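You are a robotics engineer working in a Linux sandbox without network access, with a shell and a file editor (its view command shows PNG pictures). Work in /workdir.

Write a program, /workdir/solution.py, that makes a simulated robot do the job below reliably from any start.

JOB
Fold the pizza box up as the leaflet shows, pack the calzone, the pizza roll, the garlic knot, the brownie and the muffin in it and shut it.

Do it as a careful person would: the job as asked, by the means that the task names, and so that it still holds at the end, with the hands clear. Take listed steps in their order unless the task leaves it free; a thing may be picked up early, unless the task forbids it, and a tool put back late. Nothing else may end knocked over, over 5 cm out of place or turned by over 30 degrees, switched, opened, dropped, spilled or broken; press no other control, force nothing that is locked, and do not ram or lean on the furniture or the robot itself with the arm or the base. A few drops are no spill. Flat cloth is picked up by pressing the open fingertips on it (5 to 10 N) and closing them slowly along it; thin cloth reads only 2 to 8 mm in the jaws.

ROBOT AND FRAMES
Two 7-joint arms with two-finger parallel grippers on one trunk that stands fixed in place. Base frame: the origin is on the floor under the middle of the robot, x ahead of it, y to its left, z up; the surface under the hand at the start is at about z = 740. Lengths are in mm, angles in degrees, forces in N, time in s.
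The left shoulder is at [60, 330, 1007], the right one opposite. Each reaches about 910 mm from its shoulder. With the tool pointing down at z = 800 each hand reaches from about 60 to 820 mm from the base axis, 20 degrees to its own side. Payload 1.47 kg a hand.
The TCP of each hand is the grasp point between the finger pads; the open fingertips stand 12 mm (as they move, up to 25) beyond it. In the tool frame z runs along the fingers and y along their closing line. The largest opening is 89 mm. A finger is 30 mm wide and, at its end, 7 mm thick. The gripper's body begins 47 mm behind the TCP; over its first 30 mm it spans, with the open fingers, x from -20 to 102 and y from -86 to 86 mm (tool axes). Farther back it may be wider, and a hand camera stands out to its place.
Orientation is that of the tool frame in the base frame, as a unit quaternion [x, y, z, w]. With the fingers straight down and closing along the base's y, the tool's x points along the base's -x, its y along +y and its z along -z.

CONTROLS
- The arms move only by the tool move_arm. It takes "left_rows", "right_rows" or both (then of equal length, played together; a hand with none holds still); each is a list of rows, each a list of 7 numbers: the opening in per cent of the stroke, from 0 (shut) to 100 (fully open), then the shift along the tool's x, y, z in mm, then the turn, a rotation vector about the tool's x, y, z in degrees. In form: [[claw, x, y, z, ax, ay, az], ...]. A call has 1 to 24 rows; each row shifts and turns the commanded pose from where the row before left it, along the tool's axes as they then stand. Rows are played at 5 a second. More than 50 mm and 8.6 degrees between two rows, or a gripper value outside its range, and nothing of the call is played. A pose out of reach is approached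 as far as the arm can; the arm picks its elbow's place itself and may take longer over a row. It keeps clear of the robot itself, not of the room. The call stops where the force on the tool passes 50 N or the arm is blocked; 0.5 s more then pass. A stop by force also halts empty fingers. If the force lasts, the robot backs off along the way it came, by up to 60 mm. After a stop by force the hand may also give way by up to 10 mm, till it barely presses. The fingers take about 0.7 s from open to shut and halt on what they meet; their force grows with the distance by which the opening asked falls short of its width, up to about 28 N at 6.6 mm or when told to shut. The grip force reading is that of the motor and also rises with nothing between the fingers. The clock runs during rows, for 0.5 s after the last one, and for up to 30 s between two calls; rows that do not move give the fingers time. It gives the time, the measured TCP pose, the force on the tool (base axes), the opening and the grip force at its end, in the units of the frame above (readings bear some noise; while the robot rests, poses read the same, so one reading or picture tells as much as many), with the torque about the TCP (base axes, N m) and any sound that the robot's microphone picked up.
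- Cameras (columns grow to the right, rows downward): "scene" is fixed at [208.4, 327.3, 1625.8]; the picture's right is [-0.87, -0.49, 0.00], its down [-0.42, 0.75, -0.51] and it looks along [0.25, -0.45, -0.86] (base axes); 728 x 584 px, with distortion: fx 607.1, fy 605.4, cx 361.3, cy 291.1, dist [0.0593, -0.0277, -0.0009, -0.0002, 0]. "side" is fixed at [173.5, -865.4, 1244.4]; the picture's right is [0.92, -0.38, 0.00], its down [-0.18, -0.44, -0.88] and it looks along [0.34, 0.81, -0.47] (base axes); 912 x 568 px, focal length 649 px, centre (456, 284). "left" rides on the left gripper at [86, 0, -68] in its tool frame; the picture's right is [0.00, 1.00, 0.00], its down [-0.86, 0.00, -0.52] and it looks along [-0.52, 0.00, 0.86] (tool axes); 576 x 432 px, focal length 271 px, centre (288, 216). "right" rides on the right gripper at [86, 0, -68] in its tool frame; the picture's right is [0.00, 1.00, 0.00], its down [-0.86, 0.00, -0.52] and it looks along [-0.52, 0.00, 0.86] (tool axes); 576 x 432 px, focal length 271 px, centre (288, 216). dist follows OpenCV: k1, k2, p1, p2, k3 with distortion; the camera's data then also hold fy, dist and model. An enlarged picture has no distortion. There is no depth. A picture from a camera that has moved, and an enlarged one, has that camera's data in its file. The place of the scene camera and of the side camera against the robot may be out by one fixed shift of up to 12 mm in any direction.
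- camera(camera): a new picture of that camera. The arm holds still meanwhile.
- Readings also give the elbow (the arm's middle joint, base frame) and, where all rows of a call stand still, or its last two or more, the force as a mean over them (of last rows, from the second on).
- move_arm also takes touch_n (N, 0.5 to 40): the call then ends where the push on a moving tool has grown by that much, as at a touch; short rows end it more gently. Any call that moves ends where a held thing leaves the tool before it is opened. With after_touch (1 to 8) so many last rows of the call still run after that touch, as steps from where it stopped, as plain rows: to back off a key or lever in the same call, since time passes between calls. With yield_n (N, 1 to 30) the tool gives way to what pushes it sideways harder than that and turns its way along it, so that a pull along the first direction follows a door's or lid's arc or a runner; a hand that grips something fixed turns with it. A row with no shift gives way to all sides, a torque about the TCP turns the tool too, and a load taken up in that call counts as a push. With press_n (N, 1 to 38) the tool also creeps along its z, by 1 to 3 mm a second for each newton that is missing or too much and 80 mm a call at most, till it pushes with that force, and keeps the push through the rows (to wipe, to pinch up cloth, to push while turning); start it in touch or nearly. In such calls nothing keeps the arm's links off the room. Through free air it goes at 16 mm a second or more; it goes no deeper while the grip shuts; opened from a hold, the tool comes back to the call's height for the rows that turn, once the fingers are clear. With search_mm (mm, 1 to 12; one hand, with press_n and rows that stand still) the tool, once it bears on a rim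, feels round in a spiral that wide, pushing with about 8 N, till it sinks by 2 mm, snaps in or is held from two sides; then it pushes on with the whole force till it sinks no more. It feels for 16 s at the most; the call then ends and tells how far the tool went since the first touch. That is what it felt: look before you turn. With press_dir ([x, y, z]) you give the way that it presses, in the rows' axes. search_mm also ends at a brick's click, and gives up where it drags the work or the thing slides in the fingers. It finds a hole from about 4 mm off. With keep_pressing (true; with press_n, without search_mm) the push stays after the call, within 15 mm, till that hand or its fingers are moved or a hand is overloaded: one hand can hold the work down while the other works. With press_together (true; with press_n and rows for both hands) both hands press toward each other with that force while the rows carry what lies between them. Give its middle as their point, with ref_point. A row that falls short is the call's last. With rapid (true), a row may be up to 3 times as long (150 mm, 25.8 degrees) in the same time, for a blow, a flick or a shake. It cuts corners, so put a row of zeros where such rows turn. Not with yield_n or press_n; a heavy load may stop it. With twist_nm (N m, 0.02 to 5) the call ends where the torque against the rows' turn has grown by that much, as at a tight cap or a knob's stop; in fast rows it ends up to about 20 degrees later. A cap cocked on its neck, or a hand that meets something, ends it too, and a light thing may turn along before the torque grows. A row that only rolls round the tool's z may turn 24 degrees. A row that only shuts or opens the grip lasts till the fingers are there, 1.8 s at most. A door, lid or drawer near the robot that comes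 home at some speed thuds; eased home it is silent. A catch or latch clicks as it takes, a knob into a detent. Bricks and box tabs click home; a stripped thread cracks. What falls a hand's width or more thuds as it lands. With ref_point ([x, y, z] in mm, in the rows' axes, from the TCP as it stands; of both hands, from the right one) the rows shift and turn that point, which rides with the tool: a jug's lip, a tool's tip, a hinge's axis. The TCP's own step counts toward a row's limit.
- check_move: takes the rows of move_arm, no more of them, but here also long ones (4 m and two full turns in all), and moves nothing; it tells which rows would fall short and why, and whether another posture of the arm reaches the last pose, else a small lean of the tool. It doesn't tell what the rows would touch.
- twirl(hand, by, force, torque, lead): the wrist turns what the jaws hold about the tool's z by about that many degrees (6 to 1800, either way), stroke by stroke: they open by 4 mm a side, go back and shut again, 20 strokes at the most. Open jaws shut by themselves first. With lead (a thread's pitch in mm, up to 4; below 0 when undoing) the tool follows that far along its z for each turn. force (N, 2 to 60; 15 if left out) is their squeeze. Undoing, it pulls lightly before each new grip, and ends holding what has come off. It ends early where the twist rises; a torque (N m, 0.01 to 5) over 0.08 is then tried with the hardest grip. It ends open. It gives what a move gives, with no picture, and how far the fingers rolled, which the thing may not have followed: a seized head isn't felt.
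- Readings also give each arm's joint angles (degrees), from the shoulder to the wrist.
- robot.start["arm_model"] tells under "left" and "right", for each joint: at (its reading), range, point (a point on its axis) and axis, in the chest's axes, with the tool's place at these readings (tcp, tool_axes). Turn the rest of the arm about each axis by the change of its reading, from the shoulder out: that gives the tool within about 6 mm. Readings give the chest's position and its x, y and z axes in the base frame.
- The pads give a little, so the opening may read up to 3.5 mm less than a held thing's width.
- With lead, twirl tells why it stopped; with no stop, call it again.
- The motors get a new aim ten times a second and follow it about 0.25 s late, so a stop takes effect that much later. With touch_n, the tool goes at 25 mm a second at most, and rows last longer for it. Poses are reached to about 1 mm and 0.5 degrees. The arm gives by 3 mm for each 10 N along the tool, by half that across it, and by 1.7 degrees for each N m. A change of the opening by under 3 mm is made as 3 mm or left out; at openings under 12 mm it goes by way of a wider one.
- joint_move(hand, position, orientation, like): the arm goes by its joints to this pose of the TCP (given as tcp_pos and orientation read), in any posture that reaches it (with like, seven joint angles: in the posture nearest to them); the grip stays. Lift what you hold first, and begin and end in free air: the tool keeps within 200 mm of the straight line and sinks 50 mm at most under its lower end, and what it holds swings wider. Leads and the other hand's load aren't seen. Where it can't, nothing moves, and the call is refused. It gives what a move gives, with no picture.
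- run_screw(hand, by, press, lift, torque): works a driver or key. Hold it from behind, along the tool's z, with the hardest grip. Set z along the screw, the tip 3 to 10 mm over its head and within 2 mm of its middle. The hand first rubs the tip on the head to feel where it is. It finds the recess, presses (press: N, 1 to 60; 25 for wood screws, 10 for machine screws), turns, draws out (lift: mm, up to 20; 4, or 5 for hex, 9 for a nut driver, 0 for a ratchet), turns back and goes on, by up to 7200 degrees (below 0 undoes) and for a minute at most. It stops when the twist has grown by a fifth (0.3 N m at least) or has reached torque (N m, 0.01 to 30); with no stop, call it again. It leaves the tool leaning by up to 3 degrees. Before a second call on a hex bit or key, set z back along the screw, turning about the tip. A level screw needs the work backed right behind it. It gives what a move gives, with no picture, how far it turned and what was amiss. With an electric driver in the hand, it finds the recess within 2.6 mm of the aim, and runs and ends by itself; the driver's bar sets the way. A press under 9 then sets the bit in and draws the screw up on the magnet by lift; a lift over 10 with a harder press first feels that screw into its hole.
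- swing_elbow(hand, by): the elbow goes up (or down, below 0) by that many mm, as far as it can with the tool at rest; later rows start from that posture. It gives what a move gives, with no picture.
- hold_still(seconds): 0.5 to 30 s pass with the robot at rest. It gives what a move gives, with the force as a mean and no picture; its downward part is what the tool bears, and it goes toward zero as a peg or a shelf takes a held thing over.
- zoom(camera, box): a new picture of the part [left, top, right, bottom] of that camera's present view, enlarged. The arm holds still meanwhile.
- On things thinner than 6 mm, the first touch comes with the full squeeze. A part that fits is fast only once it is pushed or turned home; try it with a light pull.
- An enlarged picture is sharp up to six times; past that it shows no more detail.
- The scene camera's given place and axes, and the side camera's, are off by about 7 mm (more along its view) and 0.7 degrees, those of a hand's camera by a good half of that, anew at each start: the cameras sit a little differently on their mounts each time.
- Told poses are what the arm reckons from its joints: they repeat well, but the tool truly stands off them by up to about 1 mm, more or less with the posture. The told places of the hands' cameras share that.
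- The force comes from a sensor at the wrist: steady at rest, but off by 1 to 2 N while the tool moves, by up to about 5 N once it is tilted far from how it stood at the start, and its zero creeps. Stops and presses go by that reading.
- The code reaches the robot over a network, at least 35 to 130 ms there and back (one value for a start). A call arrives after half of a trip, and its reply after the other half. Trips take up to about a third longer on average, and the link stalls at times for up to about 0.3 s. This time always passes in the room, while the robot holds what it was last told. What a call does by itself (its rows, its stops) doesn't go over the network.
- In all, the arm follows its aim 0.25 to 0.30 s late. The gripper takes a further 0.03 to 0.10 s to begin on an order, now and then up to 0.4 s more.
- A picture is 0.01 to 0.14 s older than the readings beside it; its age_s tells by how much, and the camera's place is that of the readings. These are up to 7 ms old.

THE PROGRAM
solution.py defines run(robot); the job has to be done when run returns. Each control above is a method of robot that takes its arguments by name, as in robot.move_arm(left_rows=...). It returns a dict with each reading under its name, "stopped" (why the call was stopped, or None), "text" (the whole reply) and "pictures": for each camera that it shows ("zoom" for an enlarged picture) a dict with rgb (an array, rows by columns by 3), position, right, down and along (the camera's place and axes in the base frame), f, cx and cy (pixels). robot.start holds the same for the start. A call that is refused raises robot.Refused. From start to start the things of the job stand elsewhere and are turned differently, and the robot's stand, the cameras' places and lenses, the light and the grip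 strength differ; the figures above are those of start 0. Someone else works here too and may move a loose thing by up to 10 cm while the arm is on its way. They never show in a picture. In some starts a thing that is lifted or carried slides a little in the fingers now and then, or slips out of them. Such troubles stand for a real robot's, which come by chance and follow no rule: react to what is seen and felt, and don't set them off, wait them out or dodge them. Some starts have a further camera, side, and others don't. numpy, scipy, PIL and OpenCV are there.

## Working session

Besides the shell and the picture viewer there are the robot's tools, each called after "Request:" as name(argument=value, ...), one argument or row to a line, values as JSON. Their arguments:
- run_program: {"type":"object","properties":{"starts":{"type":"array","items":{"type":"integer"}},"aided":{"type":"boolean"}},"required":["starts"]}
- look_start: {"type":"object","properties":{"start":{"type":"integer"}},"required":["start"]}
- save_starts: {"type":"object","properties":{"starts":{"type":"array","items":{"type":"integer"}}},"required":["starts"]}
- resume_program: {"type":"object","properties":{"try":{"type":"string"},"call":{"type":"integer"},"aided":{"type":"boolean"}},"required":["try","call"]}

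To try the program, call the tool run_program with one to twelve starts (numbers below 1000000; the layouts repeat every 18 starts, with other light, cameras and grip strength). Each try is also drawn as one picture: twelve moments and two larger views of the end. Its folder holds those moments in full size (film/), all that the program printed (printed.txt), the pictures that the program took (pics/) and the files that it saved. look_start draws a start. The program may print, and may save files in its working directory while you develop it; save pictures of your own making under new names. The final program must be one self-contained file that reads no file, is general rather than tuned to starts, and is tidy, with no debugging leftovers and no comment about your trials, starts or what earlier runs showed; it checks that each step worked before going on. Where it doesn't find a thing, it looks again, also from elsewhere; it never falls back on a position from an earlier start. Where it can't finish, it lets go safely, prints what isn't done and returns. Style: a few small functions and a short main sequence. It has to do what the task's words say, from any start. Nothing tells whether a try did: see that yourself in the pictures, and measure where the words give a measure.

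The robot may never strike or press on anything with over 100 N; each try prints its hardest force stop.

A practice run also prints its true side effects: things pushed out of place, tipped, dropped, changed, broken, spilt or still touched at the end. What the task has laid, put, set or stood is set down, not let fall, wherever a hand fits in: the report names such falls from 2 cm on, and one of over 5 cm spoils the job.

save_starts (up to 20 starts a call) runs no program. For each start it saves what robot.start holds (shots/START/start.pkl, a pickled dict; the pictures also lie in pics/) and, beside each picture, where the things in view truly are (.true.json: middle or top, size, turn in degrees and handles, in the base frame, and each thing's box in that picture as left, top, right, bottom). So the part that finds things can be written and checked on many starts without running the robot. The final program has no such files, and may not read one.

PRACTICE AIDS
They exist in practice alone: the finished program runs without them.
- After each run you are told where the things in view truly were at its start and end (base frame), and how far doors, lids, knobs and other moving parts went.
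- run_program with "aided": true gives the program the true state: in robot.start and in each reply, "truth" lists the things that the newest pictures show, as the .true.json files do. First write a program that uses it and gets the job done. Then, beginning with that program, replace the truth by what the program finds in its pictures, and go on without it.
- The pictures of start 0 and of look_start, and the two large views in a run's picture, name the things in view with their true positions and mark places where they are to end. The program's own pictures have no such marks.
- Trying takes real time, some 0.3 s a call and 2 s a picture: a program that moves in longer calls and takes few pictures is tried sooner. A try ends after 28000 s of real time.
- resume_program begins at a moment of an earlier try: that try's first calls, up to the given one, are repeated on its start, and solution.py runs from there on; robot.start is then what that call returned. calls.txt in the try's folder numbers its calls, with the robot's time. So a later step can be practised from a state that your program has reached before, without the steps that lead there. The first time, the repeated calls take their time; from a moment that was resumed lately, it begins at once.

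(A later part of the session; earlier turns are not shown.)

```bash
cd /workdir; ls; wc -l src/*; cat src/a_rig.py src/c_fold.py
```

```text
grip.py
k1.py
kin.py
lg.sh
mk.py
mont.py
old
pics
runs
shots
solution.py
src
src_045
src_048
start0
t.py
tools.py
v
zm.sh
  165 src/a_rig.py
  116 src/b_see.py
  105 src/b_spot.py
  282 src/c_fold.py
  148 src/d_lid.py
  103 src/e_food.py
   52 src/f_shut.py
   78 src/z_dev.py
 1049 total
"""Folds a pizza box from its flat blank, packs five pieces of food and shuts the lid."""
import re
from collections import namedtuple

import cv2
import numpy as np
from scipy import ndimage, optimize
from scipy.spatial.transform import Rotation

X, Y, Z = np.eye(3)
DOWN = np.diag([-1.0, 1.0, -1.0])
HANDS = ("left", "right")
SHOULDER = {"left": np.array([60.0, 330.0]), "right": np.array([60.0, -330.0])}
MID_YAW = {"left": 130, "right": -120}
MM_PER_CLAW = 0.887
TABLE = 740.0


class Failed(Exception):
    """A step could not be done."""


# ---------------------------------------------------------------- arms

def rot(axis, degrees):
    return Rotation.from_rotvec(np.asarray(axis, float) * degrees, degrees=True).as_matrix()


def cos_sin(degrees):
    return np.cos(np.radians(degrees)), np.sin(np.radians(degrees))


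def join(angles):
    """Tool axes from [swing about x, swing about y, yaw], all zero when pointing down."""
    return rot([angles[0], angles[1], 0], 1) @ rot(Z, angles[2]) @ DOWN


def split(axes, near_yaw):
    """The inverse of join, with the yaw nearest to near_yaw."""
    normal = np.cross(-Z, axes[:, 2])
    size = np.linalg.norm(normal)
    swing = normal / max(size, 1e-12) * np.degrees(np.arctan2(size, -axes[2, 2]))
    flat = rot(swing, -1) @ axes @ DOWN
    yaw = np.degrees(np.arctan2(flat[1, 0], flat[0, 0]))
    return np.r_[swing[:2], (yaw - near_yaw + 180) % 360 - 180 + near_yaw]


def tip_pose(point, axes, claw, finger=0):
    """Pose that puts the fingertips' middle (finger 0) or one pad's end (finger +-1, along tool y) at point."""
    beyond = np.interp(claw, [0, 12, 25, 50, 75, 100], [24.4, 25.1, 25.0, 23.5, 19.5, 12.2])
    return np.asarray(point) - axes @ [0, finger * claw * MM_PER_CLAW / 2, beyond], axes, claw


class Arms:
    """Moves the hands through poses (position, axes, claw) given in the base frame."""

    def __init__(self, robot):
        self.robot = robot
        self.now = dict(robot.start)
        self.aim = {h: (*self.pose(h), min(100.0, self.width(h) / MM_PER_CLAW)) for h in HANDS}

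    def call(self, name, **arguments):
        reply = getattr(self.robot, name)(**arguments)
        self.now.update(reply)
        return reply

    def pose(self, hand):
        axes = Rotation.from_quat(self.now[hand + "_orientation"]).as_matrix()
        return np.array(self.now[hand + "_tcp_pos"], float), axes

    def force(self, hand):
        return np.array(self.now[hand + "_ft_force"], float)

    def width(self, hand):
        return self.now[hand + "_gripper_width"]

    def sync(self, hand):
        self.aim[hand] = (*self.pose(hand), self.aim[hand][2])

    def row_ends(self, ways, step, turn):
        """Cuts the ways into rows, the same number for each hand."""
        ends = {h: [self.aim[h]] for h in ways}
        for goals in zip(*ways.values()):
            legs, count = {}, 1
            for hand, (position, axes, claw) in zip(ways, goals):
                here = ends[hand][-1]
                first, last = split(here[1], MID_YAW[hand]), split(axes, MID_YAW[hand])
                if abs(last[2] - first[2]) > 335:
                    last = split(axes, first[2])
                legs[hand] = np.r_[here[0], first, here[2]], np.r_[position, last, claw]
                change = np.abs(legs[hand][1] - legs[hand][0])
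                rows = max(np.linalg.norm(change[:3]) / step, (np.hypot(*change[3:5]) + change[5]) / turn)
                count = max(count, int(np.ceil(rows - 1e-6)))
            for hand, (first, last) in legs.items():
                ends[hand] += [(s[:3], join(s[3:6]), s[6]) for s in np.linspace(first, last, count + 1)[1:]]
        return ends

    def move(self, ways, step=30, turn=8, carrying=False, **options):
        """Plays one way (a list of poses) per hand; returns why it was stopped, or None."""
        ends, begin = self.row_ends(ways, step, turn), 0
        while begin < len(ends[next(iter(ways))]) - 1:
            parts = {h: [self.aim[h], *poses[begin + 1:begin + 25]] for h, poses in ends.items()}
            rows = {h + "_rows": [row(a, b) for a, b in zip(p, p[1:])] for h, p in parts.items()}
            stopped = self.call("move_arm", **rows, **options)["stopped"]
            self.aim.update({h: poses[-1] for h, poses in parts.items()})
            if not stopped:
                begin += 24
                continue
            at = int((re.findall(r"row (\d+)", stopped) or [1])[0])
            self.aim.update({h: (*self.pose(h), parts.get(h, [self.aim[h]] * 25)[at][2]) for h in HANDS})
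            if carrying or "left the tool" not in stopped:
                return stopped
            begin += max(0, at - 2)
        return None

    def work(self, hand, *poses, step=12):
        """A move in touch with the work."""
        stopped = self.move({hand: poses}, step)
        if stopped:
            raise Failed(f"the {hand} hand was stopped: {stopped}")

    def travel(self, hand, *poses, step=40):
        """A move through free air that is checked for having arrived."""
        for _ in range(3):
            self.work(hand, *poses, step=step)
            (position, axes), goal = self.pose(hand), poses[-1]
            turn_left = np.degrees(Rotation.from_matrix(axes.T @ goal[1]).magnitude())
            if np.linalg.norm(position - goal[0]) < 3.5 and turn_left < 1.5:
                return
            print('SHORT', hand, position - goal[0], turn_left, self.now[hand + '_joint angles'])  # DEV
            self.sync(hand)
            poses = [goal]
        raise Failed(f"the {hand} hand does not reach {np.round(goal[0])}")

    def pinch(self, hand, pose, what, least=1.5, most=7):
        """Shuts the hand at that pose and checks by the opening that it holds card."""
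        self.work(hand, pose)
        if not least < self.width(hand) < most:
            raise Failed(f"the {hand} hand did not get hold of {what} ({self.width(hand)} mm)")

    def shifted(self, hand, by=(0, 0, 0), claw=None):
        position, axes, now = self.aim[hand]
        return position + by, axes, now if claw is None else claw

    def touch(self, hand, by, newtons=2):
        """Moves by at most that much and tells whether something was touched."""
        return bool(self.move({hand: [self.shifted(hand, by)]}, step=4, touch_n=newtons))

    def jump(self, hand, position, axes):
        """Goes there by the joints, the left elbow up and the right one out, so that the arms clear each other."""
        reach = np.asarray(position)[:2] - SHOULDER[hand]
        azimuth, yaw = np.degrees(np.arctan2(reach[1], reach[0])), split(axes, MID_YAW[hand])[2]
        if hand == "left":
            like = [-azimuth, 0, 0, 110, 0, 70, yaw - azimuth - 180]
        else:
            like = [azimuth - 66, 59, 74, 118, -67, 63, azimuth - yaw - 137]
        self.call("joint_move", hand=hand, position=[float(x) for x in position],
                  orientation=Rotation.from_matrix(axes).as_quat().tolist(),
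                  like=np.clip(like, -170, 170).tolist())
        self.sync(hand)


def row(start, end):
    turn = Rotation.from_matrix(start[1].T @ end[1]).as_rotvec(degrees=True)
    return [float(x) for x in (end[2], *start[1].T @ (end[0] - start[0]), *turn)]


# ---------------------------------------------------------------- folding

HOME, HOME_YAW = np.array([430.0, -155.0]), -5
SIDE = {"left": -1, "right": 1}
OTHER = {"left": "right", "right": "left"}


class Edge:
    """One hand's fingertip poses at one side of the box, by distance out from the middle, up and along."""

    def __init__(self, box, hand, out, yaw=None):
        self.box, self.hand, self.out, self.floor = box, hand, out, 0.0
        self.yaw = -90 * SIDE[hand] if yaw is None else yaw
        self.along = np.abs(np.cross(Z, out))

    def pose(self, out, z, claw, lean=0, along=0, finger=1):
        """finger is 1 for the outer pad, -1 for the inner one, 0 for their middle; lean tips the hand outward."""
        axes = rot(np.cross(Z, self.out), lean) @ join([0, 0, self.yaw])
        point = self.box.at(*(self.out * out + self.along * along + Z * (z + self.floor)))
        return tip_pose(point, self.box.axes @ axes, claw, finger * np.sign(axes[:, 1] @ self.out))

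    def push(self, arms):
        """The force with which the hand pushes inward."""
        return arms.force(self.hand) @ self.box.axes @ self.out


def rise(arms, hand, height=90):
    """Takes the hand straight up until its TCP is that high over the table."""
    arms.travel(hand, arms.shifted(hand, Z * max(0, TABLE + height - arms.aim[hand][0][2])))


def hover(arms, hand, pose, height=90):
    """Goes up, across and down to the pose."""
    level = max(TABLE + height, pose[0][2])
    up = arms.shifted(hand, Z * max(0, level - arms.aim[hand][0][2]))
    arms.travel(hand, up, (np.r_[pose[0][:2], level], *pose[1:]), pose)


def press_down(arms, hand, newtons):
    """Presses on the card under the fingertips without dragging it."""
    away = np.r_[arms.aim[hand][0][:2] - SHOULDER[hand], 0]
    arms.work(hand, arms.shifted(hand, -newtons * (Z / 2.2 + 0.2 * away / np.linalg.norm(away))), step=4)


def brace(arms, edge, out):
    """Sets the outer finger on the table against the card's edge and the inner finger on the card."""
    hover(arms, edge.hand, edge.pose(out + 4, 10, 100, 1.5))
    arms.touch(edge.hand, -16 * Z)
    arms.work(edge.hand, arms.shifted(edge.hand, edge.box.axes @ edge.out * -4))


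def pry_up(arms, edge, hinge, length, height):
    """Lifts a flat panel's edge that high with a pad pressed against it, so that it stays a little off the table."""
    hand, rim, newtons = edge.hand, hinge + length, 14.5
    aim, outward = np.array([rim - newtons / 1.7, -0.5]), np.array([1, 0])
    arms.work(hand, edge.pose(rim + 5, -0.7, 60, 5))
    arms.work(hand, edge.pose(*aim, 60, 5), step=3)
    for stroke in range(9):
        lifted = aim[1] + arms.pose(hand)[0][2] - arms.aim[hand][0][2]
        log(arms, 'arc %.1f' % lifted, edge)  # DEV
        outward = np.array(cos_sin(np.degrees(np.arcsin(np.clip(lifted / length, 0, 1)))))
        if lifted > height or (stroke and edge.push(arms) < 2):
            break
        lacking = newtons - outward @ [edge.push(arms), arms.force(hand)[2]]
        aim += length / 7 * outward[::-1] * [-1, 1] - np.clip(lacking / 1.7, -3, 3) * outward
        arms.work(hand, edge.pose(*aim, 60, 5), step=2 if stroke else 1)
    arms.work(hand, edge.pose(*([hinge, 0] + (length + 8) * outward), 60, 5), edge.pose(rim + 6, 0.4 * length, 60, 8))
    log(arms, 'pried', edge, True)  # DEV


def find_floor(arms, edge, out):
    """Feels for the table with the outer fingertip."""
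    edge.floor = 0.0
    hover(arms, edge.hand, edge.pose(out, 8, 60, 5))
    if not arms.touch(edge.hand, -14 * Z):
        raise Failed("the table was not felt")
    edge.floor = arms.aim[edge.hand][0][2] - edge.pose(out, 0, 60, 5)[0][2]


def fold_side(arms, edge):
    """Folds a raised side wall well past upright and holds it there until the crease has set."""
    way = [(136, 2.5, 60), (124, 3.5, 60), (117, 12, 60), (108, 19, 55), (98, 24, 45), (89, 26, 35),
           (72, 25, 35), (59, 19, 35)]
    arms.work(edge.hand, *[edge.pose(*p, 10) for p in way])
    log(arms, 'over', edge, True)  # DEV
    folded = edge.push(arms) > 2.5
    if folded:
        arms.call("hold_still", seconds=6)
    arms.work(edge.hand, edge.pose(75, 26, 35, 10), edge.pose(105, 26, 35, 5))
    return folded


def grip_side(arms, edge):
    """Takes hold of a standing side wall that is already between the fingers or below them."""
    arms.work(edge.hand, edge.pose(91, 7, 35, finger=0), step=20)
    arms.pinch(edge.hand, edge.pose(89, 7, 0, finger=0), "the side wall")


def find_blank(arms, eye):
    arms.jump("right", [330, -450, 1000], join([0, 0, -90]))
    eye.survey()


def raise_far_wall(arms, eye):
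    hover(arms, "left", eye.stand(eye.box.at(-90, 20, 290), 90 + eye.box.yaw), 100)
    arms.jump("right", eye.box.at(120, -90, 160), join([0, 0, -90]))
    for _ in range(4):
        box = eye.box
        stop, edge = Edge(box, "left", -X), Edge(box, "right", X)
        find_floor(arms, edge, 137)
        eye.find_box(BLANK, -90, 20)
        if np.linalg.norm(eye.box.at(130, 0, 0) - box.at(130, 0, 0)) > 4:
            continue
        brace(arms, stop, 130)
        press_down(arms, "left", 14)
        pry_up(arms, edge, 89, 41, 22)
        if fold_side(arms, edge):
            return grip_side(arms, edge)
        eye.find_box(NEAR_HALF, -90, 20)
    raise Failed("the far wall did not come up")


def draw_home(arms, eye):
    """Slides the blank by its far wall to where both hands reach all of it."""
    rise(arms, "left")
    home = Box(HOME, HOME_YAW)
    for _ in range(3):
        position, axes, claw = arms.aim["right"]
        arms.work("right", (home.at(*eye.box.local(position)), home.axes @ eye.box.axes.T @ axes, claw), step=15)
        eye.box = home
        eye.find_box(NEAR_HALF, -90, 20)
        if np.linalg.norm(eye.box.centre - home.centre) < 8:
            return
    raise Failed("the blank did not follow the hand")


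def raise_near_wall(arms, eye):
    for _ in range(3):
        stop, edge = Edge(eye.box, "right", X), Edge(eye.box, "left", -X)
        find_floor(arms, edge, 137)
        arms.work("right", stop.pose(94, 10, 100, 1.5))
        arms.touch("right", -16 * Z)
        arms.work("right", arms.shifted("right", eye.box.axes @ stop.out * -3.5))
        press_down(arms, "right", 14)
        pry_up(arms, edge, 89, 41, 22)
        arms.work("right", stop.pose(94, 10, 100, 1.5), stop.pose(91, 10, 35, finger=0))
        grip_side(arms, stop)
        if fold_side(arms, edge):
            return
        eye.find_box(NEAR_HALF, -90, 20)
    raise Failed("the near wall did not come up")


def fold_ear(arms, edge, end):
    """Sweeps an ear round with the inner finger and squeezes it toward its wall."""
    def inner(out, along, claw, z=11):
        return edge.pose(out, z, claw, along=end * (along + 15), finger=-1)
    hover(arms, edge.hand, inner(122, 118, 14))
    arms.work(edge.hand, inner(80, 112, 14), inner(63, 99, 14), inner(62, 99, 58), inner(62, 70, 55),
              inner(66, 58, 45), inner(74, 56, 22))
    log(arms, 'ear', edge, True)  # DEV
    arms.work(edge.hand, inner(66, 58, 45), inner(60, 70, 55), inner(60, 102, 55))
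    rise(arms, edge.hand)
    log(arms, 'eared', edge, True)  # DEV


def hold_base(arms, box, hand, v, newtons):
    """Presses the base down with the open fingertips, leaning away from the other hand."""
    axes = box.axes @ rot(X, 15 * SIDE[hand]) @ join([0, 0, 90 if hand == "left" else -270])
    hover(arms, hand, tip_pose(box.at(0, v, 15), axes, 100))
    if not arms.touch(hand, -16 * Z):
        raise Failed("the base was not felt")
    press_down(arms, hand, newtons)
    log(arms, 'hold', hand=hand, box=box)  # DEV


def step_aside(arms, box, hand):
    """Takes the hand up and to its own end of the box."""
    rise(arms, hand, 110)
    arms.travel(hand, (box.at(0, -190 * SIDE[hand], 130), *arms.aim[hand][1:]))


def ears_left(arms, eye, end):
    """The sides at which an ear of that end of the box still sticks out over the table."""
    view = eye.look_from(eye.box.at(0, 70, 290), 90 + eye.box.yaw)
    print('   ears', np.round(view.tints(np.array([eye.box.at(u, 120 * end, 28) for u in (94, -94)])) - eye.grey, 2).tolist())  # DEV
    return [out for out in (X, -X) if eye.sees_card(view, 94 * out + [0, 120 * end, 28])[0]]


def fold_ears(arms, eye):
    arms.work("right", arms.shifted("right", claw=35))
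    for hand, end, hold, newtons in (("right", -1, 55, 8), ("left", 1, -45, 14)):
        sides = [X, -X]
        for _ in range(3):
            step_aside(arms, eye.box, hand)
            hold_base(arms, eye.box, OTHER[hand], hold, newtons)
            for out in sides:
                fold_ear(arms, Edge(eye.box, hand, out), end)
            if hand == "right":
                step_aside(arms, eye.box, hand)
            sides = ears_left(arms, eye, end)
            if not sides:
                break
        else:
            raise Failed("an ear stays out")


def on_inner_wall(edge, front, top, inner, claw=0):
    """The grip on the inner wall when the three creases of the front stand at these angles."""
    point = np.array([94, 1.5])
    for length, angle in ((43, front), (7, front + top), (7, front + top + inner)):
        point = point + length * np.array(cos_sin(angle))
    return edge.pose(*point, claw, 90 - angle, finger=0)


def between(edge, inner, outer):
    """The pose with the ends of the two pads at these (out, z) points."""
    span = np.subtract(outer, inner)
    lean = np.degrees(np.arctan2(-span[1], span[0]))
    return edge.pose(*inner, np.hypot(*span) / MM_PER_CLAW, lean, 42, finger=-1)


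def raise_front_wall(arms, eye):
    """Gets a finger under the front panel, stands it up and starts the creases at its top."""
    VIEW[0] = 'left'  # DEV
    edge = Edge(eye.box, "left", Y, 180)
    find_floor(arms, edge, 192)
    press_down(arms, "right", 17)
    held = arms.pose("right")[0]
    pry_up(arms, edge, 94, 89, 42)
    edge.box = eye.box = Box(eye.box.centre + arms.pose("right")[0] - held, eye.box.yaw)
    arms.work("left", edge.pose(190, 0.5, 100, 6), edge.pose(178, 1, 100, 6))
    log(arms, 'under', edge, True)  # DEV
    way = [(176, 8, 95, 8), (171, 20, 85, 12), (157, 42, 70, 15), (140, 56, 60, 20), (125, 63, 55, 20), (110, 67, 50, 20)]
    arms.work("left", *[edge.pose(*p) for p in way], step=5)
    log(arms, 'up', edge, True)  # DEV
    arms.work("left", edge.pose(116, 52, 30), on_inner_wall(edge, 60, 27, 3, 15))
    arms.pinch("left", on_inner_wall(edge, 60, 27, 3), "the inner wall")
    log(arms, 'grip', edge, True)  # DEV
    arms.work("left", on_inner_wall(edge, 30, 28, 8), on_inner_wall(edge, 6, 40, 12))
    offset = np.array([0, 3.0, -8])
    for top, inner in ((42, 16), (35, 25), (27, 45), (22, 65), (20, 80), (18, 97)):
        position, axes, claw = on_inner_wall(edge, 0, top, inner)
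        arms.work("left", (position + edge.box.axes @ offset, axes, claw), step=4)
        offset += np.clip((arms.force("left") @ edge.box.axes - [0, -3, 17]) / 2.5, -5, 5) * [0, 1, 1]
        log(arms, 'turn %s' % offset, edge, inner > 90)  # DEV
    arms.call("hold_still", seconds=5)
    arms.work("left", on_inner_wall(edge, 15, 20, 70), on_inner_wall(edge, 45, 15, 52),
              on_inner_wall(edge, 40, 15, 52, 35))
    log(arms, 'free', edge, True)  # DEV


def roll_front_wall(arms, eye):
    """Backs the front wall with one finger while the other rolls the inner wall down against it."""
    VIEW[0] = 'left'  # DEV
    edge = Edge(eye.box, "left", Y, 180)
    hover(arms, "left", between(edge, (156, 28), (168, 19)), 115)
    way = [((132, 36), (142, 24)), ((112, 52), (124, 28)), ((90, 64), (110, 31)), ((77, 66), (99, 32)),
           ((69, 58), (99, 31)), ((68, 47), (99, 29)), ((70, 36), (99, 24)), ((73, 24), (98.5, 17)),
           ((76, 10), (98, 8)), ((84, 8), (96, 8))]
    for p in way:
        arms.work("left", between(edge, *p), step=6)
        log(arms, 'roll', edge, True)  # DEV
    arms.pinch("left", arms.shifted("left", claw=0), "the front wall", 7, 12)
    log(arms, 'pinch', edge, True)  # DEV


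def seat_tabs(arms, eye):
    """Presses the wall top down with the right hand until the tabs click into their slots."""
    box = eye.box
    axes = box.axes @ rot(Y, -18) @ join([0, 0, -270])
    rise(arms, "right", 100)
    arms.travel("right", tip_pose(box.at(-62, -20, 75), axes, 0), tip_pose(box.at(-62, 90, 62), axes, 0))
    log(arms, 'above', hand="right", box=box)  # DEV
    for z in (46, 40, 34):
        arms.work("right", tip_pose(box.at(-62, 90, z), axes, 0), step=3)
        log(arms, 'seat', hand="right", box=box, pic=True)  # DEV
    arms.work("left", arms.shifted("left", claw=35))
    log(arms, 'open', hand="right", box=box, pic=True)  # DEV
    arms.travel("right", tip_pose(box.at(-62, 90, 62), axes, 0), tip_pose(box.at(-62, -60, 110), axes, 0))
```

```bash
cd /workdir; cat mk.py lg.sh zm.sh; cat src/z_dev.py
```

```text
#!/usr/bin/env python3
"""mk.py step1,step2 [run-number state-name] [--nopics]: builds a dev solution.py"""
import sys,glob,json
a=[x for x in sys.argv[1:] if not x.startswith('--')]
ALL='find_blank raise_far_wall draw_home raise_near_wall fold_ears raise_front_wall roll_front_wall seat_tabs raise_back_wall fold_far_wing fold_near_wing fold_flap pack tuck_flap guide_wings press_lid'.split()
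steps=a[0].split(','); st=None
if '..' in a[0]:
    p,q=a[0].split('..'); steps=ALL[ALL.index(p) if p else 0:ALL.index(q)+1 if q else None]
if len(a)>1:
    st=[]; name=a[2] if len(a)>2 else steps[0]
    for one in a[1].split(','):
        for d in sorted(glob.glob('runs/%03d_*%s'%(int(one.split(':')[0]),'start'+one.split(':')[1] if ':' in one else ''))):
            f=glob.glob(d+'/**/state_%s.json'%name,recursive=True)
            if f: st.append(json.load(open(f[0]))); print('resume',d[5:],st[-1]['n'])
s=''.join(open(f).read() for f in sorted(glob.glob('src/[a-z]_*.py')) if 'main' not in f)
open('solution.py','w').write(s+'STEPS=%r\nSTATES=%r\nPICS=%r\n'%(steps,st,'--nopics' not in sys.argv))
#!/bin/bash
# lg.sh run [from-pattern]: compact log(s)
for d in runs/$(printf %03d $1)_*; do echo "## $d"; sed -n "/${2:-.}/,\$p" $d/log.txt | python3 -c "
import sys,re
t=sys.stdin.read()
t=re.sub(r'\n     \(',' (',t); t=re.sub(r'\.0(?=[,\])])','',t); t=re.sub(r' +',' ',t).replace('[ ','[').replace(' ]',']')
t=re.sub(r' [lr]b?[be]e=\d+','',t) if '$3'!='all' else t
print(t.rstrip())"; done
#!/bin/bash
# montage of zooms of last run: zm.sh cols width [first last] [run]
d=${5:-$(ls -d runs/*|tail -1)}
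fs=($(ls $d/pics/*zoom.png)); n=${#fs[@]}; a=${3:-0}; b=${4:-$n}
python3 mont.py v/a.png $1 $2 ${fs[@]:$a:$((b-a))}


# DEV harness
import json
np.set_printoptions(precision=1, suppress=True, linewidth=200)
CAMS = {}
import builtins
def print(*a):
    with open('log.txt', 'a') as f: builtins.print(*a, file=f)
    if str(a[0]).startswith(('FAILED', 'Not done', 'Done')) or str(a[1:2]) == "('end',)": builtins.print(*a)
def truth(r, name):
    for t in r.get('truth', []):
        if t['name'] == name: return t
def snap(arms, cam, P, mm=300, tag=''):
    if cam in HANDS: r = arms.robot.zoom(camera=cam, box=[0, 0, 576, 432]); return tell(r, tag)
    if cam not in CAMS: CAMS[cam] = arms.robot.start['pictures'].get(cam) or arms.robot.camera(camera=cam)['pictures'][cam]
    p = CAMS[cam]; H, W = p['rgb'].shape[:2]; d = np.asarray(P, float) - p['position']; z = d @ np.array(p['along'])
    c = np.array([p['cx'] + p['f'] * (d @ np.array(p['right'])) / z, p['cy'] + p['f'] * (d @ np.array(p['down'])) / z])
    w = min(mm * p['f'] / np.linalg.norm(d) / 2, W / 2); h = w * H / W
    c = np.clip(c, [w, h], [W - w, H - h])
    r = arms.robot.zoom(camera=cam, box=[int(c[0] - w), int(c[1] - h), int(c[0] + w), int(c[1] + h)])
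    return tell(r, tag)
def tell(r, tag):
    b = truth(r, 'pizza box')
    sh = lambda n: ''.join(x[0] for x in n[10:].split()) if ' ' in n[10:] else n[10:]
    print('   ', tag, b and (b['centre'], b['yaw'], b['tilt']), ' '.join('%s=%.0f' % (sh(t['name']), t['now']) for t in r.get('truth', []) if 'now' in t and abs(t['now']) > 1.5))
    B = Box(b['centre'], b['yaw'] % 360 - 180) if b else Box(SPOT, SPOT_YAW)
    LIDLOG and print('       ', ' '.join('%s%s' % (sh(t['name']), np.round(B.local(t['centre'])).astype(int)) for t in r.get('truth', []) if t['name'][10:] in ('lid', 'lid flap', 'back wall', 'left lid wing', 'right lid wing')))
    return r
LIDLOG = False
VIEW = ['side', (0, 0, 20), 400]
def log(arms, tag, edge=None, pic=False, hand=None, box=None):
    h = hand or edge.hand; box = box or edge.box; o = OTHER[h]
    print(tag, 'p', box.local(arms.pose(h)[0]), 'e', box.axes.T @ (arms.pose(h)[0] - arms.aim[h][0]), 'F', box.axes.T @ arms.force(h), 'w', arms.width(h), 'O', box.axes.T @ arms.force(o))
    if pic and PICS: snap(arms, VIEW[0], box.at(*VIEW[1]), VIEW[2])
def note(eye, tag, pose, share, mount=''):
    b = truth(eye.arms.now, 'pizza box')
    print('   ', tag, pose, 'share %.2f' % share, mount, b and ('err', pose - np.r_[b['centre'][:2], b['yaw'] % 360 - 180]))
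def note_foods(eye, seen):
    out = []
    for f in FOODS:
        t = truth(eye.arms.now, f.name); s = seen.get(f.name)
        if s: out.append('%s %.2f %s%s' % (f.name[-4:], s.score, np.round(s.place - t['centre'][:2]) if t else ('at', s.place), ' %d' % ((s.yaw - t['yaw'] + 45) % 90 - 45) if t and f.shape is not ROUND else ''))
        elif t: out.append(f.name[-4:] + ' --')
    print('    foods', eye.arms.robot.n, ' | '.join(out))
    with open('foods.jsonl', 'a') as f: f.write(json.dumps({'n': eye.arms.robot.n, 'pos': list(eye.arms.now['pictures']['left']['position']), 'truth': [t for t in eye.arms.now.get('truth', []) if t['name'] in [x.name for x in FOODS] + ['pizza box']]}) + '\n')
class Count:
    def __init__(s, robot, n): s.r = robot; s.n = n; s.start = robot.start; s.Refused = robot.Refused
    def __getattr__(s, k):
        f = getattr(s.r, k)
        def g(**kw):
            s.n += 1; r = f(**kw)
            if r.get('stopped') and 'touch_n' not in kw: print('STOPPED', r['stopped'])
            t = r.get('text', '')
            for w in ('click', 'thud', 'crack', 'tear'):
                if w in t: print('SOUND', [l for l in t.split('\n') if w in l]); break
            return r
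        return g
def mark(arms, eye, name):
    st = {'n': arms.robot.n, 't': arms.now['clock'], 'aim': {h: [np.round(a[0], 3).tolist(), np.round(a[1], 6).tolist(), a[2]] for h, a in arms.aim.items()},
          'mount': list(map(float, eye.mount)), 'grey': list(map(float, eye.grey)), 'box': eye.box and [*map(float, eye.box.centre[:2]), float(eye.box.yaw)]}
    open('state_%s.json' % name, 'w').write(json.dumps(st))
    print('==', name, 'call', arms.robot.n, 't', arms.now['clock'])
def run(robot):
    STATE = STATES and min(STATES, key=lambda s: abs(s.get('t', 0) - robot.start['clock']) * ('t' in s) + sum(np.linalg.norm(np.subtract(s['aim'][h][0], robot.start[h + '_tcp_pos'])) for h in HANDS))
    if STATE: print('state', STATE['n'], STATE['box'])
    arms = Arms(Count(robot, STATE['n'] if STATE else 0)); eye = Eye(arms)
    if STATE:
        arms.aim = {h: (np.array(a[0]), Rotation.from_matrix(a[1]).as_matrix(), a[2]) for h, a in STATE['aim'].items()}
        eye.mount, eye.grey, eye.box = np.array(STATE['mount']), np.array(STATE['grey']), STATE['box'] and Box(STATE['box'], STATE['box'][2])
    for name in STEPS:
        mark(arms, eye, name)
        try: globals()[name](arms, eye)
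        except Failed as e: print('FAILED', name, e); return
        except Exception:
            import traceback; print('FAILED', name, traceback.format_exc()[-700:]); return
        finally: tell(arms.robot.camera(camera='side' if 'side' in robot.start['pictures'] else 'scene'), 'after')
    mark(arms, eye, 'end')
```

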